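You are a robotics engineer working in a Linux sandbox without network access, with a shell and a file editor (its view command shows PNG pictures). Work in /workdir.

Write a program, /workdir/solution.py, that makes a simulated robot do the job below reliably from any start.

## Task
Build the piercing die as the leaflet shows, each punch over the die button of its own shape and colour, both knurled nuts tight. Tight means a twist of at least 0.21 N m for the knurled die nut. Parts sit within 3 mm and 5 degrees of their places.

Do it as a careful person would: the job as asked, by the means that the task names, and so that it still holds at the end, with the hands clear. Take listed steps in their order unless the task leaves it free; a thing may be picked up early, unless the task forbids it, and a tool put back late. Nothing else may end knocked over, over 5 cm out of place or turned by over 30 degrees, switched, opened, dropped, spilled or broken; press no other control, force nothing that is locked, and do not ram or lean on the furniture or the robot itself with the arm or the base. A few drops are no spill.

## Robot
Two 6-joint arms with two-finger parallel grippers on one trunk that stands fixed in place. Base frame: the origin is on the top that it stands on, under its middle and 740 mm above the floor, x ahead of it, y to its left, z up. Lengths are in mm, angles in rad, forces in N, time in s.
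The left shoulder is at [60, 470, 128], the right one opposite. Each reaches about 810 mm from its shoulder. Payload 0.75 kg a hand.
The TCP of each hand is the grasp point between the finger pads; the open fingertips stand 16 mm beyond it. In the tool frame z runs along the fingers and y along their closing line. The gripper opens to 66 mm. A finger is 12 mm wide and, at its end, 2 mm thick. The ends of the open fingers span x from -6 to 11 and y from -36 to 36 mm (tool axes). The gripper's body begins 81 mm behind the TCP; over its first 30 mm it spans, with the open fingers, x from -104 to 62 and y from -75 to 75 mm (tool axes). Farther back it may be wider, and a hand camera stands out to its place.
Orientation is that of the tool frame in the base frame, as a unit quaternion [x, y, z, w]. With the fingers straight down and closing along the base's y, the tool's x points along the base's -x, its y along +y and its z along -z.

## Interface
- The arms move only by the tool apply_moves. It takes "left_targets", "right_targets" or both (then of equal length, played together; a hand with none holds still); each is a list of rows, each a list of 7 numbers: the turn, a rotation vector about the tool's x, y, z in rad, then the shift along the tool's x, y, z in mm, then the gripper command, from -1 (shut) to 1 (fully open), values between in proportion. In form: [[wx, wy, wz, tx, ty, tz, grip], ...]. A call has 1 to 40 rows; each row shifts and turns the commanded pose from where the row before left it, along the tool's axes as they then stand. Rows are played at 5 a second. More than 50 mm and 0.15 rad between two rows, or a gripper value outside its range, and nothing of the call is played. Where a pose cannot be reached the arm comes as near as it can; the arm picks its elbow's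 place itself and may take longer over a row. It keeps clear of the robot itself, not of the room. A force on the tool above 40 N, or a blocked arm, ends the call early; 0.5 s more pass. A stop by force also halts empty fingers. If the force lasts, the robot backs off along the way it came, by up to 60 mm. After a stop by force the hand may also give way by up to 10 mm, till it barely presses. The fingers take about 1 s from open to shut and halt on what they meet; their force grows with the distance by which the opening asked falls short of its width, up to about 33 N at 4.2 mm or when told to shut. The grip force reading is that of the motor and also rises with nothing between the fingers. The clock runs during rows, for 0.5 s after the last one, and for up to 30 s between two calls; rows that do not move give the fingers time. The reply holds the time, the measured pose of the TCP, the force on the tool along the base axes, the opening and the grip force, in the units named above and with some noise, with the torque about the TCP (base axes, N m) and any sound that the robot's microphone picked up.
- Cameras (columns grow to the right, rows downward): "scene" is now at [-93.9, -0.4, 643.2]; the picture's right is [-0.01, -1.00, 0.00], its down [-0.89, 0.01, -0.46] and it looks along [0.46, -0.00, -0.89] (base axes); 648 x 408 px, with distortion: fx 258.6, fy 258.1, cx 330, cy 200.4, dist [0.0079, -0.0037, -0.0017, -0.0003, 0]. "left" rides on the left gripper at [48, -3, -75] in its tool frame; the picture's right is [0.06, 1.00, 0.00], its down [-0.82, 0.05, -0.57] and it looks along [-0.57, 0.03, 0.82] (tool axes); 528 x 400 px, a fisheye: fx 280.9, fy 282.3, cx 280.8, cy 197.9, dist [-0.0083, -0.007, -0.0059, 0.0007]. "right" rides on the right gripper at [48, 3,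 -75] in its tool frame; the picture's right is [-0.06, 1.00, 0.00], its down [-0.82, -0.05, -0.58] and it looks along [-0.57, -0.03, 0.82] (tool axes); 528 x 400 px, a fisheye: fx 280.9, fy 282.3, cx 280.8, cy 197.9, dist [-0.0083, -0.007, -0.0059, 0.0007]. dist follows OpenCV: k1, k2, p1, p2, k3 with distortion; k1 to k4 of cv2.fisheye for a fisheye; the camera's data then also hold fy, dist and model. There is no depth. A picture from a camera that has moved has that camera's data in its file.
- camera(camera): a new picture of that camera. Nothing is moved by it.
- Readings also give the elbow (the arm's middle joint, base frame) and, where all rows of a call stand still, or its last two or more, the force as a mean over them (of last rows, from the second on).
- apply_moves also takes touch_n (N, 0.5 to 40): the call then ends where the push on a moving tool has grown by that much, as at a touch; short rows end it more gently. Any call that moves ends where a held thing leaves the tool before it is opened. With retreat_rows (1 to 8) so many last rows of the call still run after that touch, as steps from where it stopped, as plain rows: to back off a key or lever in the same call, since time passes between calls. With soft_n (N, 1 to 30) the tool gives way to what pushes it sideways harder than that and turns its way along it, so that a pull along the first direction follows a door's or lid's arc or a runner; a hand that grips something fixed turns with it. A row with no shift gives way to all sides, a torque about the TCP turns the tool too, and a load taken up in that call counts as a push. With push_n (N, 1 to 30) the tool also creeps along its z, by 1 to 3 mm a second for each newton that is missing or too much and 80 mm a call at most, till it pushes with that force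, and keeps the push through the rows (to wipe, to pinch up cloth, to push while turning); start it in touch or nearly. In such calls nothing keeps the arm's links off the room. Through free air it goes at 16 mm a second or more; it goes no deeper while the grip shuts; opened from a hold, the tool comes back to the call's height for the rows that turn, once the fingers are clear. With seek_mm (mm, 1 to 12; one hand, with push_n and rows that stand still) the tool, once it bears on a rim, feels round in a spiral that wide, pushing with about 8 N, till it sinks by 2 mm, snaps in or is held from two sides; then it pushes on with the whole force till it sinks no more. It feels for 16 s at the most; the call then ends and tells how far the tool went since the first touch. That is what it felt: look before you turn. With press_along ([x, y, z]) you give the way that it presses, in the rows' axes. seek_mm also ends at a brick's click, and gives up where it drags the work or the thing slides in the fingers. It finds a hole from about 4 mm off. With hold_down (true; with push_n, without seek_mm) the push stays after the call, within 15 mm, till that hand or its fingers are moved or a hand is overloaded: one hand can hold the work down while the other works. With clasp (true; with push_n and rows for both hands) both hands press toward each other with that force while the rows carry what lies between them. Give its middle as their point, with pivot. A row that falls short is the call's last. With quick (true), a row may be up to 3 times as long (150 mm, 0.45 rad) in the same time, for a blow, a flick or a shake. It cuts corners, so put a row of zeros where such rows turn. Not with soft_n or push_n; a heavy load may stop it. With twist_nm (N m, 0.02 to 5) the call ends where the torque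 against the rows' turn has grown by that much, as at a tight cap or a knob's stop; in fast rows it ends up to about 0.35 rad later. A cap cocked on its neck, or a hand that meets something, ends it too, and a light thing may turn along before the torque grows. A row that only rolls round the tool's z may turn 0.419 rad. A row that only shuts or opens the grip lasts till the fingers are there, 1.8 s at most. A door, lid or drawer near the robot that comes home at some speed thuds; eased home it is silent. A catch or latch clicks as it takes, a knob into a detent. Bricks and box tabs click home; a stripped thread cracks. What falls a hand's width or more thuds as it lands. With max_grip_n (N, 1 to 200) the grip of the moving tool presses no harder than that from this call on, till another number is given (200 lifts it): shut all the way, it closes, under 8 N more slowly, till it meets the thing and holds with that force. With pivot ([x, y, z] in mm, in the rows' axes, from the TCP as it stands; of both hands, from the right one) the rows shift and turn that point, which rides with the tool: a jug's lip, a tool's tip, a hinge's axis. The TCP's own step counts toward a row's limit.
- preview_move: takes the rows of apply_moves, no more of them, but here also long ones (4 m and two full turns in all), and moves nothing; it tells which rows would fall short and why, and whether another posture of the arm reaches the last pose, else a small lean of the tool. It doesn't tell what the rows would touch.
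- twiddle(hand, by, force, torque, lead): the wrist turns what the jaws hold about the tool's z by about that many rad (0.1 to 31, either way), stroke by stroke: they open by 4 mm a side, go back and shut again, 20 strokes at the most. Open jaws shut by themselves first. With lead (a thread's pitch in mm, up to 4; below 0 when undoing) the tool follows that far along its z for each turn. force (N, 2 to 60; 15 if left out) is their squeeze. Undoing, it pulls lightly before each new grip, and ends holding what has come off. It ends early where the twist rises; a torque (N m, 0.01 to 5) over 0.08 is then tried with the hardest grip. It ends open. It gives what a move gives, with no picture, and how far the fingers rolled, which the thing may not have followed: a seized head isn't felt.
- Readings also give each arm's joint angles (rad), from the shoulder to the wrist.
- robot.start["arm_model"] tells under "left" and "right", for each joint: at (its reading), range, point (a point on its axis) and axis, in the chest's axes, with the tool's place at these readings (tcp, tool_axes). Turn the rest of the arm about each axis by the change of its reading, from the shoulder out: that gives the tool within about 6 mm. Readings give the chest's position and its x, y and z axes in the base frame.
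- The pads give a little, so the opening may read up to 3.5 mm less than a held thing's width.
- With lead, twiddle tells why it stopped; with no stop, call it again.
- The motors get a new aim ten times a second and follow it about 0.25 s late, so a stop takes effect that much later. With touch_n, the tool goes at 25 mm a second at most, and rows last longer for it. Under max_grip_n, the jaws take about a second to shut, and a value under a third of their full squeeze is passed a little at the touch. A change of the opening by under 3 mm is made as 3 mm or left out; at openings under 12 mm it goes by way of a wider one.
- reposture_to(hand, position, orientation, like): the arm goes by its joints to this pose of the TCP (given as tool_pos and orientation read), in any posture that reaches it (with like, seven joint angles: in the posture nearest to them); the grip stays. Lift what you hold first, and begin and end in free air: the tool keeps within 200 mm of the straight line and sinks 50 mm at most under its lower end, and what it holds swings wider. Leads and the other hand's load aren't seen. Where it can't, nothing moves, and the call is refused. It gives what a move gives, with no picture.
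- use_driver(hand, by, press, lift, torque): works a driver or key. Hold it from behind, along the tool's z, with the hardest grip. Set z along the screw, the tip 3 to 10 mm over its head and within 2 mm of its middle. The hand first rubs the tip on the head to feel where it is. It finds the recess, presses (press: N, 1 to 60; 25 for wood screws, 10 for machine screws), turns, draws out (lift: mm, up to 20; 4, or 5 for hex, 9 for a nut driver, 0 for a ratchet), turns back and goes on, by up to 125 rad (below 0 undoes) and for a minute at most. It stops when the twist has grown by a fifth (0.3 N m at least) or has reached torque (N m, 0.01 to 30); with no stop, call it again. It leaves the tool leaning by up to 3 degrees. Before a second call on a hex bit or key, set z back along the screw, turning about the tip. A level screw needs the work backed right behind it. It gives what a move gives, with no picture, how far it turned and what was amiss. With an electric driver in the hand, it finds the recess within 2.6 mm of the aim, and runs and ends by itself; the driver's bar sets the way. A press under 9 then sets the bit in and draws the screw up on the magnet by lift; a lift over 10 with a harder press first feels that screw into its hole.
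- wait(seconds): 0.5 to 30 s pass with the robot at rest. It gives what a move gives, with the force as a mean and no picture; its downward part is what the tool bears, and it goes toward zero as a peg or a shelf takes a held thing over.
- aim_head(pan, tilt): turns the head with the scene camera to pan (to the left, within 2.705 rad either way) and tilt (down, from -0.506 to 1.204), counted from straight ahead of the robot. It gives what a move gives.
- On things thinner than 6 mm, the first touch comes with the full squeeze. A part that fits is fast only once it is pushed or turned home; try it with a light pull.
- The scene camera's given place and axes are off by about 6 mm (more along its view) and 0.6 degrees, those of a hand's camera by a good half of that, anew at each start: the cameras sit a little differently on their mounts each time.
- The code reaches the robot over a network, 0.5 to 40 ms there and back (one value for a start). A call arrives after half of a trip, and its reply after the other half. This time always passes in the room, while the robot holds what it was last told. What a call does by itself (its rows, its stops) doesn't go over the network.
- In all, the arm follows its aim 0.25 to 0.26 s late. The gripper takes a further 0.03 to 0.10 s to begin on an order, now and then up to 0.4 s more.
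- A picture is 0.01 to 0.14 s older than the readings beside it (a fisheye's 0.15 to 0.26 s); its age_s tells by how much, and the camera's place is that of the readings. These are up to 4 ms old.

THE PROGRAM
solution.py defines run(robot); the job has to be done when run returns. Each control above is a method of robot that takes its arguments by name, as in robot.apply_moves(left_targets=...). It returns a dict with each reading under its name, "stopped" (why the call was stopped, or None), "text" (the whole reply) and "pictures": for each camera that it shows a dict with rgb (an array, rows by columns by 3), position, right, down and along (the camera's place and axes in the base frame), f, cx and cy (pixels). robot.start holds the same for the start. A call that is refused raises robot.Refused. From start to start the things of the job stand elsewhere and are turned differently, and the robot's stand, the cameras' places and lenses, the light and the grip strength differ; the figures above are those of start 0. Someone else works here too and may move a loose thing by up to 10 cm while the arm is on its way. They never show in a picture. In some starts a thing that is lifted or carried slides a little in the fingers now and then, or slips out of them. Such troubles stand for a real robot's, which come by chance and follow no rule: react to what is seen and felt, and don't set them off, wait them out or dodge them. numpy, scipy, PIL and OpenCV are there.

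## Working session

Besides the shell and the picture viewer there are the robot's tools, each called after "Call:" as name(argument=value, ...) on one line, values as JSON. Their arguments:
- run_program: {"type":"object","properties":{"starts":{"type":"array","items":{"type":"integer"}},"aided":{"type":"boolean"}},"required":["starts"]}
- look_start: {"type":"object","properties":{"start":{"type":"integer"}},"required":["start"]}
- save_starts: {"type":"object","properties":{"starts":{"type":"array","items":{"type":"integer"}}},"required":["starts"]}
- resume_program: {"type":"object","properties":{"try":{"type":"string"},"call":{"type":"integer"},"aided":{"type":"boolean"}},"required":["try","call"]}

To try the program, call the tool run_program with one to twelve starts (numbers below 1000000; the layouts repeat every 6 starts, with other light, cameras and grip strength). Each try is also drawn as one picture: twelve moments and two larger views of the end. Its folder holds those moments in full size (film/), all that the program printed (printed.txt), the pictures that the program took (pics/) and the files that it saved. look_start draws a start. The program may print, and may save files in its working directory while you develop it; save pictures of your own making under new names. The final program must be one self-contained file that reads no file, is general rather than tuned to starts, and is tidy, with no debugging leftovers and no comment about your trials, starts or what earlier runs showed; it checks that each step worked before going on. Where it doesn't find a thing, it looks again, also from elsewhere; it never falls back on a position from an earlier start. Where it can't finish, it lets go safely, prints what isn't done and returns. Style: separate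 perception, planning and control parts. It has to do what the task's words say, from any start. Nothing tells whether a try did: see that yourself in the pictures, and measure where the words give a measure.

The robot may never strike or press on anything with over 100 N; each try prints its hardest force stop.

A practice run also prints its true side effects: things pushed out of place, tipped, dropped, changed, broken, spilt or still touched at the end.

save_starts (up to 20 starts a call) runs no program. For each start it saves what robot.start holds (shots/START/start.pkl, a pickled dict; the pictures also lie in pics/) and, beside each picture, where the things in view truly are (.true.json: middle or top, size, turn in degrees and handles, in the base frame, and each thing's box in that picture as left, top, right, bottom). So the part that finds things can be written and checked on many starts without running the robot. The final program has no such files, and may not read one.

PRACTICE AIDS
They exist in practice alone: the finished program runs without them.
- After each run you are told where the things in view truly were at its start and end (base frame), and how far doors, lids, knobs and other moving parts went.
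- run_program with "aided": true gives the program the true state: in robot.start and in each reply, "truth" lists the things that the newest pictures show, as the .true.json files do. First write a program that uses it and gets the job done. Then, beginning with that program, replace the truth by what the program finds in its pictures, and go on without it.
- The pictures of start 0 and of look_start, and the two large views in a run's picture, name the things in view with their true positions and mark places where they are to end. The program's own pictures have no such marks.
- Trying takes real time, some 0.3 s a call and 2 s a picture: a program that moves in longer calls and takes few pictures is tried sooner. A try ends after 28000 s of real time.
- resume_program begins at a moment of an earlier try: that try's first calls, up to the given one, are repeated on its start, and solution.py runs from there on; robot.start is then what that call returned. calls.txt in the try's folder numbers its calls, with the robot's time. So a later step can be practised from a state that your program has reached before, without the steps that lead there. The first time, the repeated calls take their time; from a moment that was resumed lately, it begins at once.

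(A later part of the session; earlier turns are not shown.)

Call:
run_program(starts=[84,85,86,87,88,89,90,91,92,93,94,95])

```text
start 84: the program ran to its end; ended at 2442 s after 2058 calls; force stops 0; side effects: none; picture: runs/056_start84/film.png
truly, at the start (base frame, mm): die pillar middle [70.0, -305.0, 56.0], turned 90.0 degrees; die pillar middle [70.0, -267.0, 56.0], turned 90.0 degrees; round die button middle [134.0, -205.0, 10.0], turned 123.0 degrees; diamond die button middle [208.0, -89.0, 10.0], turned 66.0 degrees; cross die button middle [173.0, -305.0, 10.0], turned 85.0 degrees; bronze stripper middle [289.0, -172.0, 5.0], turned 91.0 degrees; pillar spring middle [338.0, 41.0, 23.0], turned 91.0 degrees; pillar spring middle [279.0, 132.0, 23.0], turned 81.0 degrees; punch plate middle [198.0, 310.0, 23.0], turned 90.0 degrees; round piercing punch middle [70.0, -185.0, 30.0], turned 90.0 degrees; diamond piercing punch middle [70.0, -143.0, 30.0], turned 90.0 degrees; cross piercing punch middle [70.0, -227.0, 30.0], turned 90.0 degrees; top shoe middle [55.0, 223.0, 17.0], turned 61.0 degrees; knurled die nut middle [268.0, 208.0, 10.0], turned -95.0 degrees; knurled die nut middle [286.0, 266.0, 10.0], turned -121.0 degrees
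truly, at the end (base frame, mm): die pillar middle [141.0, 135.0, 55.0], turned -136.0 degrees; die pillar middle [139.0, -35.0, 55.0], turned 74.0 degrees; bronze stripper middle [140.0, 50.0, 40.0], turned 90.0 degrees; pillar spring middle [139.0, -35.0, 45.0], turned 45.0 degrees; pillar spring middle [140.0, 135.0, 45.0], turned 63.0 degrees; punch plate middle [140.0, 51.0, 90.0], turned 89.0 degrees; top shoe middle [140.0, 51.0, 105.0], turned 89.0 degrees; knurled die nut middle [139.0, -7.0, 110.0], turned -179.0 degrees; knurled die nut middle [141.0, 109.0, 110.0], turned -150.0 degrees
The die is built and both nuts are tight.

start 85: the program ran to its end; ended at 2276 s after 1915 calls; force stops 0; side effects: none; picture: runs/056_start85/film.png
truly, at the start (base frame, mm): die pillar middle [70.0, -305.0, 56.0], turned 90.0 degrees; die pillar middle [70.0, -267.0, 56.0], turned 90.0 degrees; round die button middle [179.0, -224.0, 10.0], turned 52.0 degrees; diamond die button middle [145.0, -102.0, 10.0], turned 89.0 degrees; cross die button middle [160.0, -306.0, 10.0], turned 62.0 degrees; bronze stripper middle [275.0, -155.0, 5.0], turned 86.0 degrees; pillar spring middle [163.0, -159.0, 23.0], turned 69.0 degrees; pillar spring middle [249.0, 83.0, 23.0], turned 55.0 degrees; punch plate middle [167.0, 314.0, 23.0], turned 89.0 degrees; round piercing punch middle [70.0, -185.0, 30.0], turned 90.0 degrees; diamond piercing punch middle [70.0, -143.0, 30.0], turned 90.0 degrees; cross piercing punch middle [70.0, -227.0, 30.0], turned 90.0 degrees; top shoe middle [70.0, 223.0, 17.0], turned 67.0 degrees; knurled die nut middle [262.0, 244.0, 10.0], turned -105.0 degrees; knurled die nut middle [332.0, 199.0, 10.0],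 turned -89.0 degrees
truly, at the end (base frame, mm): die pillar middle [141.0, 135.0, 55.0], turned -59.0 degrees; die pillar middle [140.0, -35.0, 55.0], turned 90.0 degrees; bronze stripper middle [140.0, 50.0, 40.0], turned 90.0 degrees; pillar spring middle [140.0, -35.0, 45.0], turned 83.0 degrees; pillar spring middle [141.0, 135.0, 45.0], turned 38.0 degrees; punch plate middle [140.0, 50.0, 90.0], turned 89.0 degrees; top shoe middle [140.0, 50.0, 105.0], turned 89.0 degrees; knurled die nut middle [141.0, 108.0, 110.0], turned -142.0 degrees; knurled die nut middle [140.0, -8.0, 110.0], turned -85.0 degrees
Setback: the punch plate has slid too far in the fingers.
The die is built and both nuts are tight.

start 86: the program ran to its end; ended at 2214 s after 1844 calls; force stops 0; side effects: none; picture: runs/056_start86/film.png
truly, at the start (base frame, mm): die pillar middle [230.0, 355.0, 56.0], turned -90.0 degrees; die pillar middle [230.0, 317.0, 56.0], turned -90.0 degrees; round die button middle [163.0, 139.0, 10.0], turned -96.0 degrees; diamond die button middle [177.0, 193.0, 10.0], turned -79.0 degrees; cross die button middle [18.0, 322.0, 10.0], turned -57.0 degrees; bronze stripper middle [75.0, 268.0, 5.0], turned -95.0 degrees; pillar spring middle [69.0, 114.0, 23.0], turned -97.0 degrees; pillar spring middle [18.0, 115.0, 23.0], turned -87.0 degrees; punch plate middle [126.0, -244.0, 23.0], turned -78.0 degrees; round piercing punch middle [230.0, 235.0, 30.0], turned -90.0 degrees; diamond piercing punch middle [230.0, 193.0, 30.0], turned -90.0 degrees; cross piercing punch middle [230.0, 277.0, 30.0], turned -90.0 degrees; top shoe middle [277.0, -192.0, 17.0], turned -112.0 degrees; knurled die nut middle [-20.0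, -106.0, 10.0], turned 52.0 degrees; knurled die nut middle [48.0, -305.0, 10.0], turned 84.0 degrees; screw carton middle [545.0, 460.0, 30.0], turned -85.0 degrees
truly, at the end (base frame, mm): die pillar middle [160.0, 85.0, 55.0], turned -76.0 degrees; die pillar middle [160.0, -85.0, 55.0], turned 90.0 degrees; bronze stripper middle [160.0, 0.0, 40.0], turned -90.0 degrees; pillar spring middle [160.0, -85.0, 45.0], turned -95.0 degrees; pillar spring middle [160.0, 85.0, 45.0], turned 151.0 degrees; punch plate middle [160.0, -1.0, 90.0], turned -90.0 degrees; top shoe middle [160.0, -1.0, 105.0], turned -90.0 degrees; knurled die nut middle [160.0, 57.0, 110.0], turned -9.0 degrees; knurled die nut middle [160.0, -59.0, 110.0], turned 34.0 degrees; screw carton middle [545.0, 460.0, 30.0], turned -85.0 degrees; leaflet middle [485.0, 66.0, 133.0], turned -96.0 degrees
The die is built and both nuts are tight.

start 87: the program ran to its end; ended at 2206 s after 1851 calls; force stops 0; side effects: none; picture: runs/056_start87/film.png
truly, at the start (base frame, mm): die pillar middle [230.0, 355.0, 56.0], turned -90.0 degrees; die pillar middle [230.0, 317.0, 56.0], turned -90.0 degrees; round die button middle [58.0, 159.0, 10.0], turned -92.0 degrees; diamond die button middle [170.0, 209.0, 10.0], turned -110.0 degrees; cross die button middle [183.0, 268.0, 10.0], turned -85.0 degrees; bronze stripper middle [-21.0, 260.0, 5.0], turned -89.0 degrees; pillar spring middle [104.0, 166.0, 23.0], turned -75.0 degrees; pillar spring middle [71.0, 78.0, 23.0], turned -91.0 degrees; punch plate middle [147.0, -282.0, 23.0], turned -89.0 degrees; round piercing punch middle [230.0, 235.0, 30.0], turned -90.0 degrees; diamond piercing punch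 middle [230.0, 193.0, 30.0], turned -90.0 degrees; cross piercing punch middle [230.0, 277.0, 30.0], turned -90.0 degrees; top shoe middle [277.0, -211.0, 17.0], turned -76.0 degrees; knurled die nut middle [45.0, -101.0, 10.0], turned 76.0 degrees; knurled die nut middle [62.0, -266.0, 10.0], turned 110.0 degrees; screw carton middle [545.0, 460.0, 30.0], turned -85.0 degrees
truly, at the end (base frame, mm): die pillar middle [160.0, 85.0, 55.0], turned -76.0 degrees; die pillar middle [160.0, -85.0, 55.0], turned 73.0 degrees; bronze stripper middle [160.0, 0.0, 40.0], turned -90.0 degrees; pillar spring middle [161.0, 85.0, 45.0], turned -75.0 degrees; pillar spring middle [160.0, -85.0, 45.0], turned -91.0 degrees; punch plate middle [160.0, 0.0, 90.0], turned -91.0 degrees; top shoe middle [160.0, 0.0, 105.0], turned -91.0 degrees; knurled die nut middle [160.0, 58.0, 110.0], turned 0.0 degrees; knurled die nut middle [159.0, -58.0, 110.0], turned 85.0 degrees; screw carton middle [545.0, 460.0, 30.0], turned -85.0 degrees; leaflet middle [474.0, 19.0, 133.0], turned -86.0 degrees
The die is built and both nuts are tight.

start 88: the program ran to its end; ended at 2355 s after 1941 calls; force stops 0; side effects: none; picture: runs/056_start88/film.png
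truly, at the start (base frame, mm): die pillar middle [230.0, 405.0, 56.0], turned -90.0 degrees; die pillar middle [230.0, 367.0, 56.0], turned -90.0 degrees; round die button middle [176.0, 248.0, 10.0], turned -72.0 degrees; diamond die button middle [164.0, 198.0, 10.0], turned -67.0 degrees; cross die button middle [145.0, 313.0, 10.0], turned -93.0 degrees; bronze stripper middle [29.0, 299.0, 5.0], turned -118.0 degrees; pillar spring middle [51.0, 151.0, 23.0], turned -59.0 degrees; pillar spring middle [-8.0, 120.0, 23.0], turned -60.0 degrees; punch plate middle [113.0, -222.0, 23.0], turned -80.0 degrees; round piercing punch middle [230.0, 285.0, 30.0], turned -90.0 degrees; diamond piercing punch middle [230.0, 243.0, 30.0], turned -90.0 degrees; cross piercing punch middle [230.0, 327.0, 30.0], turned -90.0 degrees; top shoe middle [229.0, -262.0, 17.0], turned -80.0 degrees; knurled die nut middle [-7.0, -90.0, 10.0], turned 103.0 degrees; knurled die nut middle [-26.0, -172.0, 10.0], turned 68.0 degrees; screw carton middle [545.0, 510.0, 30.0], turned -85.0 degrees
truly, at the end (base frame, mm): die pillar middle [160.0, 135.0, 55.0], turned -104.0 degrees; die pillar middle [159.0, -35.0, 55.0], turned 104.0 degrees; bronze stripper middle [160.0, 50.0, 40.0], turned -90.0 degrees; pillar spring middle [160.0, -35.0, 45.0], turned -45.0 degrees; pillar spring middle [160.0, 135.0, 45.0], turned 104.0 degrees; punch plate middle [159.0, 49.0, 90.0], turned -90.0 degrees; top shoe middle [159.0, 50.0, 105.0], turned 90.0 degrees; knurled die nut middle [159.0, 107.0, 110.0], turned -42.0 degrees; knurled die nut middle [159.0, -9.0, 110.0], turned 34.0 degrees; leaflet middle [461.0, 158.0, 133.0], turned -100.0 degrees; screw carton middle [545.0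, 510.0, 30.0], turned -85.0 degrees
Setback: the stripper is not where it was.
The die is built and both nuts are tight.

start 89: the program ran to its end; ended at 2675 s after 2200 calls; force stops 0; side effects: none; picture: runs/056_start89/film.png
truly, at the start (base frame, mm): die pillar middle [230.0, 305.0, 56.0], turned -90.0 degrees; die pillar middle [230.0, 267.0, 56.0], turned -90.0 degrees; round die button middle [130.0, 223.0, 10.0], turned -88.0 degrees; diamond die button middle [165.0, 110.0, 10.0], turned -118.0 degrees; cross die button middle [172.0, 165.0, 10.0], turned -122.0 degrees; bronze stripper middle [34.0, 195.0, 5.0], turned -76.0 degrees; pillar spring middle [77.0, 63.0, 23.0], turned -88.0 degrees; pillar spring middle [44.0, -78.0, 23.0], turned -71.0 degrees; punch plate middle [147.0, -305.0, 23.0], turned -75.0 degrees; round piercing punch middle [230.0, 185.0, 30.0], turned -90.0 degrees; diamond piercing punch middle [230.0, 143.0, 30.0], turned -90.0 degrees; cross piercing punch middle [230.0, 227.0, 30.0], turned -90.0 degrees; top shoe middle [270.0, -260.0, 17.0], turned -104.0 degrees; knurled die nut middle [24.0, -179.0, 10.0], turned 85.0 degrees; knurled die nut middle [29.0, -316.0, 10.0], turned 109.0 degrees; leaflet middle [472.0, -13.0, 133.0], turned -85.0 degrees
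truly, at the end (base frame, mm): die pillar middle [159.0, -135.0, 55.0], turned -113.0 degrees; die pillar middle [160.0, 35.0, 55.0], turned -90.0 degrees; bronze stripper middle [160.0, -50.0, 40.0], turned -90.0 degrees; pillar spring middle [161.0, 35.0, 45.0], turned -166.0 degrees; pillar spring middle [159.0, -135.0, 45.0], turned 31.0 degrees; punch plate middle [160.0, -50.0, 90.0], turned -91.0 degrees; top shoe middle [159.0, -49.0, 105.0], turned -91.0 degrees; knurled die nut middle [160.0, 8.0, 110.0], turned -58.0 degrees; knurled die nut middle [159.0, -108.0, 110.0], turned -157.0 degrees; screw carton middle [545.0, 410.0, 30.0], turned -85.0 degrees; leaflet middle [472.0, -13.0, 133.0], turned -85.0 degrees
Setback: the nut has slipped out of the fingers.
Setback: the nut has slipped out of the fingers.
Setback: the nut cannot be taken to its place from where it lay.
The die is built and both nuts are tight.

start 90: the program ran to its end; ended at 2368 s after 2033 calls; force stops 0; side effects: none; picture: runs/056_start90/film.png
truly, at the start (base frame, mm): die pillar middle [70.0, -305.0, 56.0], turned 90.0 degrees; die pillar middle [70.0, -267.0, 56.0], turned 90.0 degrees; round die button middle [134.0, -205.0, 10.0], turned 123.0 degrees; diamond die button middle [208.0, -89.0, 10.0], turned 66.0 degrees; cross die button middle [173.0, -305.0, 10.0], turned 85.0 degrees; bronze stripper middle [289.0, -172.0, 5.0], turned 91.0 degrees; pillar spring middle [338.0, 41.0, 23.0], turned 91.0 degrees; pillar spring middle [279.0, 132.0, 23.0], turned 81.0 degrees; punch plate middle [198.0, 310.0, 23.0], turned 90.0 degrees; round piercing punch middle [70.0, -185.0, 30.0], turned 90.0 degrees; diamond piercing punch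 middle [70.0, -143.0, 30.0], turned 90.0 degrees; cross piercing punch middle [70.0, -227.0, 30.0], turned 90.0 degrees; top shoe middle [55.0, 223.0, 17.0], turned 61.0 degrees; knurled die nut middle [268.0, 208.0, 10.0], turned -95.0 degrees; knurled die nut middle [286.0, 266.0, 10.0], turned -121.0 degrees
truly, at the end (base frame, mm): die pillar middle [140.0, 135.0, 55.0], turned -133.0 degrees; die pillar middle [140.0, -35.0, 55.0], turned 75.0 degrees; bronze stripper middle [140.0, 50.0, 40.0], turned 90.0 degrees; pillar spring middle [140.0, -35.0, 45.0], turned 60.0 degrees; pillar spring middle [140.0, 135.0, 45.0], turned 63.0 degrees; punch plate middle [140.0, 51.0, 90.0], turned 90.0 degrees; top shoe middle [140.0, 50.0, 105.0], turned 90.0 degrees; knurled die nut middle [140.0, 109.0, 110.0], turned -118.0 degrees; knurled die nut middle [140.0, -7.0, 110.0], turned 98.0 degrees
The die is built and both nuts are tight.

start 91: the program ran to its end; ended at 2215 s after 1820 calls; force stops 1, the hardest at 40 N; side effects: none; picture: runs/056_start91/film.png
truly, at the start (base frame, mm): die pillar middle [70.0, -305.0, 56.0], turned 90.0 degrees; die pillar middle [70.0, -267.0, 56.0], turned 90.0 degrees; round die button middle [179.0, -224.0, 10.0], turned 52.0 degrees; diamond die button middle [145.0, -102.0, 10.0], turned 89.0 degrees; cross die button middle [160.0, -306.0, 10.0], turned 62.0 degrees; bronze stripper middle [275.0, -155.0, 5.0], turned 86.0 degrees; pillar spring middle [163.0, -159.0, 23.0], turned 69.0 degrees; pillar spring middle [249.0, 83.0, 23.0], turned 55.0 degrees; punch plate middle [167.0, 314.0, 23.0], turned 89.0 degrees; round piercing punch middle [70.0, -185.0, 30.0], turned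 90.0 degrees; diamond piercing punch middle [70.0, -143.0, 30.0], turned 90.0 degrees; cross piercing punch middle [70.0, -227.0, 30.0], turned 90.0 degrees; top shoe middle [70.0, 223.0, 17.0], turned 67.0 degrees; knurled die nut middle [262.0, 244.0, 10.0], turned -105.0 degrees; knurled die nut middle [332.0, 199.0, 10.0], turned -89.0 degrees
truly, at the end (base frame, mm): die pillar middle [140.0, -35.0, 55.0], turned 88.0 degrees; die pillar middle [141.0, 135.0, 55.0], turned -76.0 degrees; bronze stripper middle [140.0, 50.0, 40.0], turned 90.0 degrees; pillar spring middle [140.0, -35.0, 45.0], turned 81.0 degrees; pillar spring middle [141.0, 135.0, 45.0], turned 36.0 degrees; punch plate middle [141.0, 50.0, 90.0], turned 90.0 degrees; top shoe middle [141.0, 50.0, 105.0], turned 90.0 degrees; knurled die nut middle [141.0, -8.0, 110.0], turned -99.0 degrees; knurled die nut middle [141.0, 108.0, 110.0], turned -131.0 degrees
The die is built and both nuts are tight.

start 92: the program ran to its end; ended at 2233 s after 1900 calls; force stops 0; side effects: none; picture: runs/056_start92/film.png
truly, at the start (base frame, mm): die pillar middle [230.0, 355.0, 56.0], turned -90.0 degrees; die pillar middle [230.0, 317.0, 56.0], turned -90.0 degrees; round die button middle [163.0, 139.0, 10.0], turned -96.0 degrees; diamond die button middle [177.0, 193.0, 10.0], turned -79.0 degrees; cross die button middle [18.0, 322.0, 10.0], turned -57.0 degrees; bronze stripper middle [75.0, 268.0, 5.0], turned -95.0 degrees; pillar spring middle [69.0, 114.0, 23.0], turned -97.0 degrees; pillar spring middle [18.0, 115.0, 23.0], turned -87.0 degrees; punch plate middle [126.0, -244.0, 23.0], turned -78.0 degrees; round piercing punch middle [230.0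, 235.0, 30.0], turned -90.0 degrees; diamond piercing punch middle [230.0, 193.0, 30.0], turned -90.0 degrees; cross piercing punch middle [230.0, 277.0, 30.0], turned -90.0 degrees; top shoe middle [277.0, -192.0, 17.0], turned -112.0 degrees; knurled die nut middle [-20.0, -106.0, 10.0], turned 52.0 degrees; knurled die nut middle [48.0, -305.0, 10.0], turned 84.0 degrees; screw carton middle [545.0, 460.0, 30.0], turned -85.0 degrees
truly, at the end (base frame, mm): die pillar middle [160.0, 85.0, 55.0], turned -77.0 degrees; die pillar middle [159.0, -85.0, 55.0], turned -121.0 degrees; bronze stripper middle [160.0, 0.0, 40.0], turned -90.0 degrees; pillar spring middle [161.0, 85.0, 45.0], turned 174.0 degrees; pillar spring middle [159.0, -85.0, 45.0], turned -71.0 degrees; punch plate middle [160.0, 0.0, 90.0], turned -91.0 degrees; top shoe middle [160.0, 0.0, 105.0], turned -91.0 degrees; knurled die nut middle [161.0, 58.0, 110.0], turned -38.0 degrees; knurled die nut middle [159.0, -58.0, 110.0], turned -93.0 degrees; screw carton middle [545.0, 460.0, 30.0], turned -85.0 degrees; leaflet middle [485.0, 66.0, 133.0], turned -96.0 degrees
The die is built and both nuts are tight.

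start 93: the program ran to its end; ended at 2336 s after 1982 calls; force stops 0; side effects: none; picture: runs/056_start93/film.png
truly, at the start (base frame, mm): die pillar middle [230.0, 355.0, 56.0], turned -90.0 degrees; die pillar middle [230.0, 317.0, 56.0], turned -90.0 degrees; round die button middle [58.0, 159.0, 10.0], turned -92.0 degrees; diamond die button middle [170.0, 209.0, 10.0], turned -110.0 degrees; cross die button middle [183.0, 268.0, 10.0], turned -85.0 degrees; bronze stripper middle [-21.0, 260.0, 5.0], turned -89.0 degrees; pillar spring middle [104.0, 166.0, 23.0], turned -75.0 degrees; pillar spring middle [71.0, 78.0, 23.0], turned -91.0 degrees; punch plate middle [147.0, -282.0, 23.0], turned -89.0 degrees; round piercing punch middle [230.0, 235.0, 30.0], turned -90.0 degrees; diamond piercing punch middle [230.0, 193.0, 30.0], turned -90.0 degrees; cross piercing punch middle [230.0, 277.0, 30.0], turned -90.0 degrees; top shoe middle [277.0, -211.0, 17.0], turned -76.0 degrees; knurled die nut middle [45.0, -101.0, 10.0], turned 76.0 degrees; knurled die nut middle [62.0, -266.0, 10.0], turned 110.0 degrees; screw carton middle [545.0, 460.0, 30.0], turned -85.0 degrees
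truly, at the end (base frame, mm): die pillar middle [161.0, 85.0, 55.0], turned -79.0 degrees; die pillar middle [159.0, -85.0, 55.0], turned 75.0 degrees; bronze stripper middle [160.0, 0.0, 40.0], turned -90.0 degrees; pillar spring middle [161.0, 85.0, 45.0], turned -75.0 degrees; pillar spring middle [160.0, -85.0, 45.0], turned -76.0 degrees; punch plate middle [160.0, 0.0, 90.0], turned -91.0 degrees; top shoe middle [160.0, 0.0, 105.0], turned -91.0 degrees; knurled die nut middle [161.0, 58.0, 110.0], turned -74.0 degrees; knurled die nut middle [159.0, -58.0, 110.0], turned 88.0 degrees; screw carton middle [545.0, 460.0, 30.0], turned -85.0 degrees; leaflet middle [474.0, 19.0, 133.0], turned -86.0 degrees
The die is built and both nuts are tight.

start 94: the program ran to its end; ended at 2333 s after 1956 calls; force stops 0; side effects: none; picture: runs/056_start94/film.png
truly, at the start (base frame, mm): die pillar middle [230.0, 405.0, 56.0], turned -90.0 degrees; die pillar middle [230.0, 367.0, 56.0], turned -90.0 degrees; round die button middle [176.0, 248.0, 10.0], turned -72.0 degrees; diamond die button middle [164.0, 198.0, 10.0], turned -67.0 degrees; cross die button middle [145.0, 313.0, 10.0], turned -93.0 degrees; bronze stripper middle [29.0, 299.0, 5.0], turned -118.0 degrees; pillar spring middle [51.0, 151.0, 23.0], turned -59.0 degrees; pillar spring middle [-8.0, 120.0, 23.0], turned -60.0 degrees; punch plate middle [113.0, -222.0, 23.0], turned -80.0 degrees; round piercing punch middle [230.0, 285.0, 30.0], turned -90.0 degrees; diamond piercing punch middle [230.0, 243.0, 30.0], turned -90.0 degrees; cross piercing punch middle [230.0, 327.0, 30.0], turned -90.0 degrees; top shoe middle [229.0, -262.0, 17.0], turned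 -80.0 degrees; knurled die nut middle [-7.0, -90.0, 10.0], turned 103.0 degrees; knurled die nut middle [-26.0, -172.0, 10.0], turned 68.0 degrees; screw carton middle [545.0, 510.0, 30.0], turned -85.0 degrees
truly, at the end (base frame, mm): die pillar middle [160.0, 135.0, 55.0], turned -105.0 degrees; die pillar middle [160.0, -35.0, 55.0], turned 104.0 degrees; bronze stripper middle [160.0, 50.0, 40.0], turned -90.0 degrees; pillar spring middle [160.0, -35.0, 45.0], turned -45.0 degrees; pillar spring middle [160.0, 135.0, 45.0], turned 105.0 degrees; punch plate middle [160.0, 50.0, 90.0], turned -90.0 degrees; top shoe middle [160.0, 49.0, 105.0], turned -90.0 degrees; knurled die nut middle [160.0, 108.0, 110.0], turned 78.0 degrees; knurled die nut middle [159.0, -8.0, 110.0], turned 33.0 degrees; leaflet middle [461.0, 158.0, 133.0], turned -100.0 degrees; screw carton middle [545.0, 510.0, 30.0], turned -85.0 degrees
Setback: the cross button is not where it was.
Setback: the cross button cannot be taken to its place from where it lay.
Setback: the stripper has slid too far in the fingers.
The die is built and both nuts are tight.

start 95: the program ran to its end; ended at 2527 s after 2027 calls; force stops 0; side effects: none; picture: runs/056_start95/film.png
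truly, at the start (base frame, mm): die pillar middle [230.0, 305.0, 56.0], turned -90.0 degrees; die pillar middle [230.0, 267.0, 56.0], turned -90.0 degrees; round die button middle [130.0, 223.0, 10.0], turned -88.0 degrees; diamond die button middle [165.0, 110.0, 10.0], turned -118.0 degrees; cross die button middle [172.0, 165.0, 10.0], turned -122.0 degrees; bronze stripper middle [34.0, 195.0, 5.0], turned -76.0 degrees; pillar spring middle [77.0, 63.0, 23.0], turned -88.0 degrees; pillar spring middle [44.0, -78.0, 23.0], turned -71.0 degrees; punch plate middle [147.0, -305.0, 23.0], turned -75.0 degrees; round piercing punch middle [230.0, 185.0, 30.0], turned -90.0 degrees; diamond piercing punch middle [230.0, 143.0, 30.0], turned -90.0 degrees; cross piercing punch middle [230.0, 227.0, 30.0], turned -90.0 degrees; top shoe middle [270.0, -260.0, 17.0], turned -104.0 degrees; knurled die nut middle [24.0, -179.0, 10.0], turned 85.0 degrees; knurled die nut middle [29.0, -316.0, 10.0], turned 109.0 degrees; leaflet middle [472.0, -13.0, 133.0], turned -85.0 degrees
truly, at the end (base frame, mm): die pillar middle [160.0, -135.0, 55.0], turned -116.0 degrees; die pillar middle [160.0, 35.0, 55.0], turned -91.0 degrees; bronze stripper middle [160.0, -50.0, 40.0], turned -90.0 degrees; pillar spring middle [160.0, 35.0, 45.0], turned -156.0 degrees; pillar spring middle [160.0, -136.0, 45.0], turned -57.0 degrees; punch plate middle [160.0, -50.0, 90.0], turned -90.0 degrees; top shoe middle [159.0, -50.0, 105.0], turned -90.0 degrees; knurled die nut middle [160.0, -108.0, 110.0], turned 55.0 degrees; knurled die nut middle [160.0, 8.0, 110.0], turned -134.0 degrees; screw carton middle [545.0, 410.0, 30.0], turned -85.0 degrees; leaflet middle [472.0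, -13.0, 133.0], turned -85.0 degrees
Setback: the diamond button has slipped out of the fingers.
Setback: the diamond button is not where it was.
Setback: the diamond button is not where it was.
Setback: the diamond button is not where it was.
Setback: the diamond button is not where it was.
The die is built and both nuts are tight.
```

```bash
cd /workdir; ls; ls runs | tail -30; cmp solution.py /tmp/solution_056.py && echo same; wc solution.py; ls /tmp/src_056 src 2>/dev/null
```

```text
dev
pics
runs
shots
solution.py
src
src_018
start0
053_start63
053_start64
054_start60
054_start61
054_start64
054_start65
055_start72
055_start73
055_start74
055_start75
055_start76
055_start77
055_start78
055_start79
055_start80
055_start81
055_start82
055_start83
056_start84
056_start85
056_start86
056_start87
056_start88
056_start89
056_start90
056_start91
056_start92
056_start93
056_start94
056_start95
same
  2748  15605 132697 solution.py
/tmp/src_056:
00_head.py
10_shapes.py
20_perception.py
25_survey.py
30_arm.py
35_world.py
40_planning.py
50_control.py
55_skills.py
60_job.py

src:
00_head.py
10_shapes.py
20_perception.py
25_survey.py
30_arm.py
35_world.py
40_planning.py
50_control.py
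55_skills.py
60_job.py
```

```bash
cd /workdir; ls runs/056_start89 ; ls runs/056_start89/pics | wc -l; cat runs/056_start89/printed.txt; tail -5 runs/056_start89/calls.txt
```

```text
calls.txt
film
film.png
pics
printed.txt
solution.py
352
Setback: the nut has slipped out of the fingers.
Setback: the nut has slipped out of the fingers.
Setback: the nut cannot be taken to its place from where it lay.
The die is built and both nuts are tight.
2196 2667.6 s apply_moves
2197 2669.8 s apply_moves
2198 2669.8 s camera
2199 2670.0 s preview_move
2200 2675.4 s apply_moves
```

```bash
cd /workdir; cat src/60_job.py; ls dev; ls runs/056_start89/film; ls runs/056_start89/pics | head -20
```

```text
# ====================================================================== job

TRIES = 10
HEAD_TILT = 1.1
SEARCH_GRID = np.array(list(product((-40, 80, 220, 360), (-300, -150, 0, 150, 300), [0])))


class Job:
    """The order of the work, and what to do when a step goes wrong."""

    def __init__(self, robot):
        self.robot = robot
        self.arms = {side: Worker(robot, side) for side in ('left', 'right')}
        self.world = World([arm.kinematics.shoulder for arm in self.arms.values()])
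        self.look_yaws = [-45, 0, -90, -135, 45]
        for arm, partner in permutations(self.arms.values()):
            arm.world, arm.partner = self.world, partner

    def use(self, side):
        """Get all but one arm out of the way; returns that one."""
        for arm in self.arms.values():
            if arm.side != side:
                arm.park()
        return self.arms.get(side)

    def scene(self):
        self.use(None)
        return View(self.robot.camera(camera='scene')['pictures']['scene'])

    def prepare(self):
        """Find everything with the head and let each arm get its bearings; failing that, look from elsewhere."""
        for pan in (0, 0.3, -0.3):
            if pan:
                self.robot.aim_head(pan=pan, tilt=HEAD_TILT)
            try:
                self.world.survey(self.scene())
                for side in self.arms:
                    self.use(side).get_bearings()
                return
            except Setback as setback:
                print(f'Setback: {setback}.')
        raise Setback('the die cannot be found')

    def peer_at(self, point):
        """A close view of a point by the handier arm, or None."""
        arms = sorted(self.arms.values(), key=lambda arm: abs(np.linalg.norm(arm.kinematics.shoulder - point) - 380))
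        for arm, yaw in product(arms, self.look_yaws):
            if self.use(arm.side).peer_at(point, 210, yaw):
                return arm.look_round()
        return None

    def places_to_look(self, thing, wary):
        """The berth that a lost thing was over, where the head suspects it, where it was last, then everywhere."""
        scene, berth = self.scene(), self.world.berth(thing)
        self.world.watch.update(scene)
        places = [carry(berth.place, thing.kind.shape.middle)] if berth else []
        places += [find.middle for find in self.world.search(scene, thing, wary)[:5]] + [thing.middle * (1, 1, 0)]
        return places + sorted(SEARCH_GRID, key=lambda point: np.linalg.norm(point - thing.middle))

    def scour(self, thing, wary):
        """Look from place to place, and more closely at anything glimpsed on the way; returns a clear find or None."""
        places, seen, screened = self.places_to_look(thing, wary), [], []
        while places and len(seen) < 40:
            point = places.pop(0)
            if is_near(point, seen, 25):
                continue
            view = self.peer_at(point)
            (seen if view else screened).append(point)
            for find in self.world.search(view, thing, wary)[:1] if view else ():
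                if find.quality > SURE_FIT and find.merit > 0.15:
                    if is_near(find.middle, screened + (seen if find.merit > 0.42 else [point]), 30):
                        return find
                    places.insert(0, find.middle)
        return None

    def find(self, thing):
        """Look for a lost thing with the hands' cameras; each round looks from another side."""
        for arm in self.arms.values():
            arm.grip(OPEN_GAP)
        for wary in (True, False):
            find = self.scour(thing, wary)
            if find:
                return self.world.take_find(thing, find.pose)
            self.look_yaws.append(self.look_yaws.pop(0))
        raise Setback(f'the {thing.kind.name} is nowhere to be seen')

    def muster(self):
        """If anything is lost, see what else has been moved, and find it all."""
        if any(thing.lost for thing in self.world.things):
            self.world.recount(self.scene())
        for thing in self.world.things:
            if thing.lost:
                self.find(thing)

    def planner(self, thing, opening=None):
        return Planner({side: arm.calibration for side, arm in self.arms.items()}, self.world, thing, opening)

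    def leg_for(self, thing, seat, ask_robot=False):
        """The best first leg from where a thing is to a seat, or None."""
        planner, release = self.planner(thing), shift(z=seat.release)

        def passable(leg):
            way = planner.way_to(leg, thing.pose, self.arms[leg.side].pose, seat.entry + 22 if leg.final else 25)
            return way and (not ask_robot or self.use(leg.side).can_follow(way, 7))

        leg = planner.choose(thing.pose, release @ self.world.die @ seat.place, passable, thing.shunned)
        return leg._replace(goal=invert(release) @ leg.goal) if leg and leg.final else leg

    def cost(self, thing, seat):
        if self.world.has_entered(thing, seat):
            return -99
        leg = self.leg_for(thing, seat)
        return leg.cost if leg else 99

    def next_pair(self, seats):
        """The part and the seat to do next: the easiest of the pairing that is easiest in all."""
        things = self.world.loose(seats[0].kind)
        seats = [seat for seat in seats if seat.kind is seats[0].kind]
        if len(seats) == 1:
            return things[0], seats[0]
        costs = [[self.cost(thing, seat) for thing in things] for seat in seats]
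        trace('costs', np.round(costs, 1).tolist())  #dev
        order = min(permutations(range(len(things))), key=lambda order: sum(row[k] for row, k in zip(costs, order)))
        row = min(range(len(seats)), key=lambda row: costs[row][order[row]])
        return things[order[row]], seats[row]

    def choose_end(self, thing, seat):
        """Of a fallen part whose ends are alike, count the handier one as its top."""
        if thing.kind.reversible and not thing.upright:
            first, cost = thing.pose, self.cost(thing, seat)
            thing.pose = about(frame(position=thing.middle), (0, 0, 0, 0, 0, np.pi)) @ first
            if self.cost(thing, seat) > cost:
                thing.pose = first

    def make_room(self, thing):
        """Slide a thing that the fingers can't get round into the open."""
        planner = self.planner(thing, touch_opening(thing.kind))
        for side, hold in planner.touches(thing.pose)[:6]:
            if self.use(side).reach(shift(z=HOVER) @ thing.pose @ hold):
                trace('DRAG', thing.kind.name, side, planner.way_out(thing.pose), show(thing.pose @ hold @ DOWN))  #dev
                return self.arms[side].drag(thing, hold, planner.way_out(thing.pose))

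    def fetch(self, thing, seat):
        """Pick a thing up with the arm and the grasp that suit its seat; returns the leg begun."""
        self.choose_end(thing, seat)
        for _ in range(4):
            leg, middle, before = self.leg_for(thing, seat, True), thing.middle, thing.pose
            if not leg:
                if not self.world.berth(thing):
                    self.make_room(thing)
                raise thing.lose('cannot be taken to its place from where it lay')
            trace('leg', thing.kind.name, leg.side, 'final' if leg.final else show(leg.goal), round(leg.cost, 1), show(thing.pose @ leg.hold @ DOWN))  #dev
            arm = self.use(leg.side)
            thing.shunned.append(leg)
            arm.look_over(thing, leg.hold, HOVER)
            if np.linalg.norm(thing.middle - middle) < 4 and abs(heading(thing.pose @ invert(before))) < 0.12:
                break
            thing.shunned.pop()
        arm.take(thing, leg.hold)
        return leg

    def bring(self, thing, seat):
        """Carry a thing into its seat, by way of the table if need be; returns the arm that let go of it."""
        for _ in range(4):
            leg = self.fetch(thing, seat)
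            arm = self.arms[leg.side]
            if leg.final:
                thing.pose = arm.insert(seat, leg.goal)
                return arm
            arm.set_down(leg.goal)
        raise Setback(f'the {thing.kind.name} gets no nearer to its place')

    def hand_over(self, thing, seat):
        """Bring the handiest arm over a thing that is in its seat; returns that arm."""
        planner, place = self.planner(thing), shift(z=seat.release) @ self.world.die @ seat.place
        costs = planner.table(place, 0)
        for side, *grasp in sorted(costs, key=costs.get)[:12]:
            if self.use(side).reach(shift(z=30) @ place @ planner.holds[tuple(grasp)]):
                return self.arms[side]
        raise Setback(f'no arm gets to the {thing.kind.name}')

    def fit(self, thing, seat):
        if self.world.has_entered(thing, seat):
            arm, thing.pose = self.hand_over(thing, seat), shift(z=(seat.place - thing.pose)[2, 3]) @ thing.pose
            arm.look_round()
        else:
            arm = self.bring(thing, seat)
        pressed = seat.release and seat.kind is not NUT and arm.press_home(thing.pose)
        arm.withdraw()
        if not (pressed or thing.kind is NUT or not seat.release and self.world.is_home(arm.look_round(), thing)):
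            raise thing.lose('is not home')
        thing.seat = seat
        self.world.tightenings = list(TIGHTENINGS)

    def tighten(self, seat, twist, run, ease):
        nut = next(thing for thing in self.world.things if thing.seat is seat)
        arm = self.hand_over(nut, seat)
        firm = arm.tighten(nut, twist, run, ease)
        if not ease and not (firm and self.world.is_home(arm.look_round(), nut)):
            raise Setback('the nut is not down and tight')

    def advance(self):
        world = self.world
        checkpoint(self, world.undone()[0])  #dev
        self.muster()
        seats = next((world.vacant(seats) for seats in STEPS if world.vacant(seats)), None)
        if seats:
            self.fit(*self.next_pair(seats))
        else:
            self.tighten(*world.tightenings[0])
            del world.tightenings[0]

    def build(self):
        """Work through the leaflet's steps; each gets several tries."""
        setbacks = Counter()
        while self.world.undone():
            stage = len(self.world.undone()), len(self.world.tightenings)
            try:
                self.advance()
            except Setback as setback:
                trace('SETBACK', setback)  #dev
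                setbacks[stage] += 1
                if setbacks[stage] == TRIES:
                    raise
                print(f'Setback: {setback}.')
                self.get_clear()

    def get_clear(self):
        for arm in self.arms.values():
            if not arm.parked:
                arm.get_clear()

    def finish(self):
        for arm in self.arms.values():
            with suppress(Setback):
                arm.park()
        undone = self.world.undone()
        print('Not done: ' + ', '.join(undone) + '.' if undone else 'The die is built and both nuts are tight.')


def run(robot):
    job = Job(robot)
    try:
        job.prepare()
        job.build()
    except Setback as setback:
        print(f'Giving up: {setback}.')
        job.get_clear()
    job.finish()
__pycache__
b004.pkl
build.py
bundle.py
cal1.py
cal2.py
cal_005_start0.pkl
cal_005_start4.pkl
catch.py
die.pkl
ed.py
fit0.py
fits.py
fits2.py
geo0.py
hooks.py
index.pkl
index.py
kin0.py
land.py
last.py
lg.py
lib.py
meas1.py
meas2.py
meas3.py
mont.py
nuts.py
nuts2.py
p_creep.py
plotD.py
probe.py
regD.py
shapefit.py
stiff.py
stiff2.py
t_btn.py
t_cal.py
t_cands.py
t_chain.py
t_col.py
t_disc.py
t_lean.py
t_lean2.py
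t_lean3.py
t_lean4.py
t_load.py
t_lying.py
t_mount.py
t_nutcentre.py
t_nutroll.py
t_parts.py
t_plan.py
t_pole.py
t_rack.py
t_same.py
t_search.py
t_search2.py
t_self.py
t_slip.py
t_spin.py
t_spin2.py
t_sur.py
t_sur2.py
t_sur3.py
t_synth.py
t_yaw.py
t_yaw2.py
t_yaw3.py
v004.pkl
v_sur.py
x_creep.py
x_drag.py
x_drop.py
x_drop2.py
x_dropall.py
x_lean.py
x_probe_nuts.py
x_probe_right.py
x_probe_right2.py
x_probe_right3.py
x_probe_roll.py
x_probe_wide.py
x_retighten.py
x_self.py
xp.py
00_0s.png
01_72s.png
02_160s.png
03_312s.png
04_593s.png
05_826s.png
06_1125s.png
07_1451s.png
08_1712s.png
09_2002s.png
10_2337s.png
11_2675s.png
000_left.json
000_left.png
000_right.json
000_right.png
000_scene.json
000_scene.png
006_scene.json
006_scene.png
012_left.json
012_left.png
014_left.json
014_left.png
016_left.json
016_left.png
017_left.json
017_left.png
021_left.json
021_left.png
025_left.json
025_left.png
```

View /workdir/runs/056_start95/film.png

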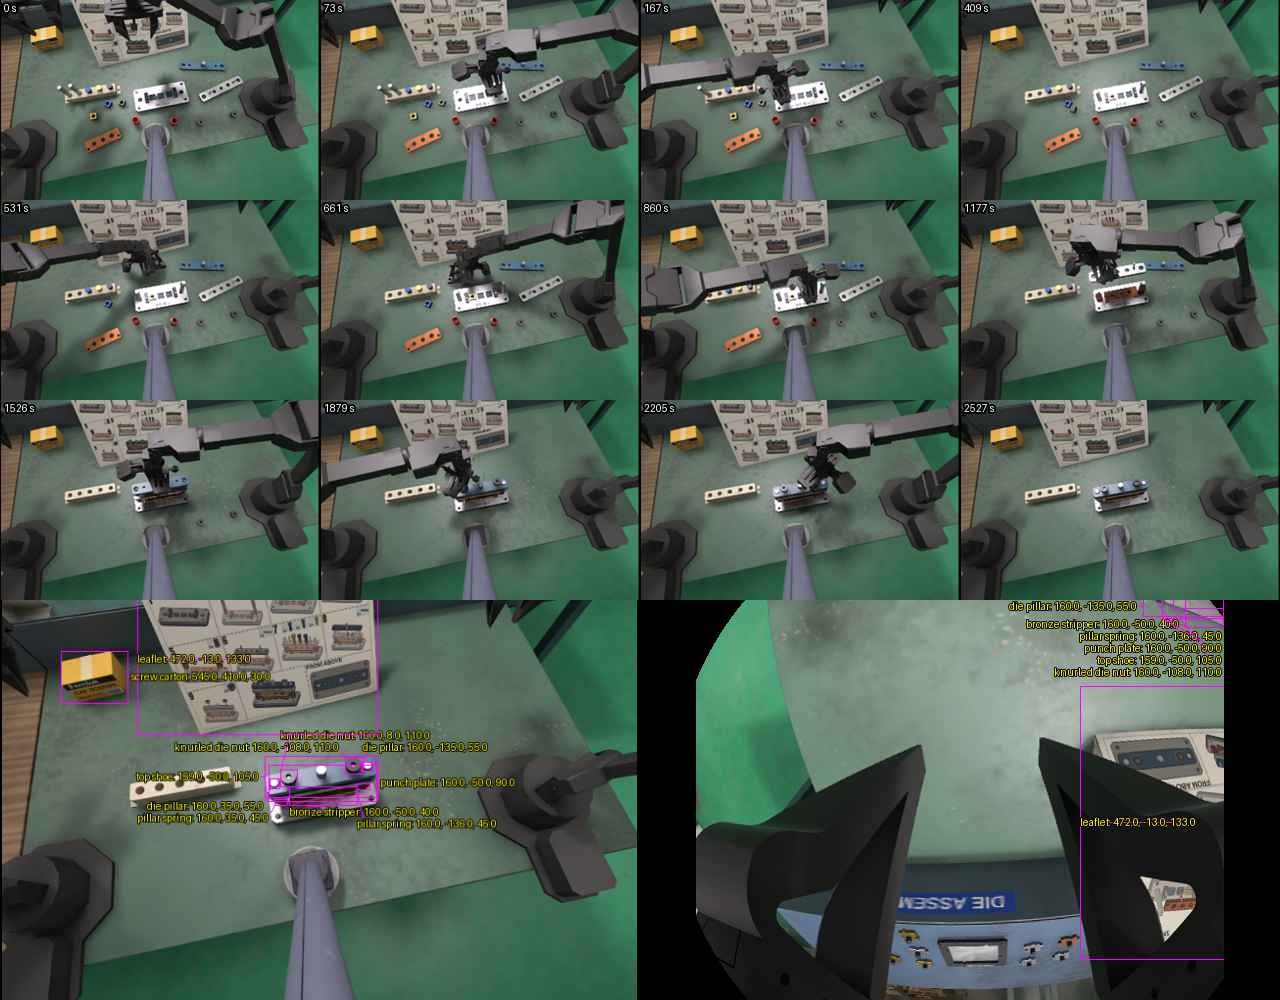

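```bash
cd /workdir; cat runs/056_start89/pics/012_left.json; echo; sed -n 1,40p runs/056_start89/calls.txt; grep -n "STEPS" -A14 src/35_world.py | head -80; cat dev/mont.py
```

```text
{"position": [112.2, -10.2, 226.8], "right": [0.6643, 0.7474, -0.0031], "down": [0.6087, -0.5386, 0.5826], "along": [0.4338, -0.3889, -0.8128], "f": 280.9, "cx": 280.8, "cy": 197.9, "fy": 282.3, "dist": [-0.0083, -0.007, -0.0059, 0.0007], "model": "fisheye", "age_s": 0.195}
1 0.1 s preview_move
2 2.8 s apply_moves
3 2.9 s preview_move
4 7.7 s apply_moves
5 7.7 s camera
6 13.8 s preview_move
7 19.2 s apply_moves
8 20.7 s apply_moves
9 20.8 s camera
10 22.1 s apply_moves
11 22.1 s camera
12 23.9 s apply_moves
13 23.9 s camera
14 24.3 s camera
15 24.6 s preview_move
16 27.8 s apply_moves
17 27.8 s camera
18 27.9 s preview_move
19 32.5 s apply_moves
20 32.5 s camera
21 32.7 s preview_move
22 35.6 s apply_moves
23 35.7 s camera
24 35.8 s preview_move
25 39.4 s apply_moves
26 39.4 s camera
27 39.6 s preview_move
28 43.9 s apply_moves
29 44.0 s camera
30 44.1 s preview_move
31 47.2 s apply_moves
32 47.3 s camera
33 47.4 s preview_move
34 52.8 s apply_moves
35 52.9 s preview_move
36 58.2 s apply_moves
37 59.8 s apply_moves
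38 59.8 s camera
39 61.3 s apply_moves
40 61.4 s camera
4:STOCK = [seat.kind for seats in STEPS for seat in seats]
5-RACKED = [PILLAR, PILLAR, *PUNCHES.values()]
6-POOR_FIT, GOOD_FIT, SURE_FIT = 0.35, 0.45, 0.5
7-
8-
9-def kept_level(old, new, point):
10-    """The old pose, slid and turned on its support until a point of the thing is in line with the new pose's."""
11-    start, end = carry(old, point), carry(new, point)
12-    return planar(*end[:2], heading(new @ invert(old))) @ shift(*-start[:2]) @ old
13-
14-
15-class Thing:
16-    """A part, and what is known of its place.  A lost one keeps the pose where it was last known to be."""
17-
18-    def __init__(self, kind, pose, lost=False):
--
66:        unfitted = [f'fitting the {seat.kind.name}' for seats in STEPS for seat in self.vacant(seats)]
67-        return unfitted + ['tightening the nuts'] * bool(self.tightenings)
68-
69-    def has_entered(self, thing, seat):
70-        """Whether a thing is so far into a seat that it need not be taken up again."""
71-        x, y, z = (thing.pose - self.die @ seat.place)[:3, 3]
72-        return thing.upright and np.hypot(x, y) < 4 and z < seat.release + 3
73-
74-    def berth(self, thing):
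75-        """The free socket of the rack or seat of the die that a thing is in or over, in the base frame; or None."""
76:        berths = [seat._replace(place=self.die @ seat.place) for seats in STEPS for seat in self.vacant(seats)]
77-        berths += [Seat(kind, self.rack @ socket, RACK.shape.height - socket[2, 3], doubt=4)
78-                   for kind, socket in product(RACKED, RACK_SOCKETS)
79-                   if all(distance(body.pose, self.rack @ socket) > 14 for body in self.bodies(thing)[3:])]
80-        return next((berth for berth in berths if berth.kind is thing.kind and thing.upright
81-                     and np.linalg.norm((berth.place - thing.pose)[:2, 3]) < 14), None)
82-
83-    def depth_of(self, thing):
84-        """How far a thing has to be drawn straight up before it is free."""
85-        berth = self.berth(thing)
86-        return max(0.0, berth.place[2, 3] + berth.entry - thing.pose[2, 3]) if berth else 0.0
87-
88-    def survey(self, view):
89-        """Find everything in a picture from the head; a part that does not show counts as lost."""
90-        survey = Survey(view, [self.robot])
import sys
from PIL import Image, ImageDraw
def mont(files,out,cols=3,scale=1.0,crop=None):
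    ims=[Image.open(f).convert('RGB') for f in files]
    if crop: ims=[im.crop(crop) for im in ims]
    w=int(max(i.width for i in ims)*scale);h=int(max(i.height for i in ims)*scale)
    cols=min(cols,len(ims))
    W=Image.new('RGB',(w*cols,h*((len(ims)+cols-1)//cols)))
    for i,(im,f) in enumerate(zip(ims,files)):
        im=im.resize((int(im.width*scale),int(im.height*scale)),Image.LANCZOS)
        ImageDraw.Draw(im).text((3,3),f.split('/')[-1],fill=(255,255,0))
        W.paste(im,(w*(i%cols),h*(i//cols)))
    W.save(out)
if __name__=='__main__':
    import argparse
    p=argparse.ArgumentParser();p.add_argument('files',nargs='+');p.add_argument('-c',type=int,default=3);p.add_argument('-s',type=float,default=1);p.add_argument('-o',default='/workdir/pics/m.png');p.add_argument('-k',default=None)
    a=p.parse_args(); mont(a.files,a.o,a.c,a.s,tuple(map(int,a.k.split(','))) if a.k else None)
```

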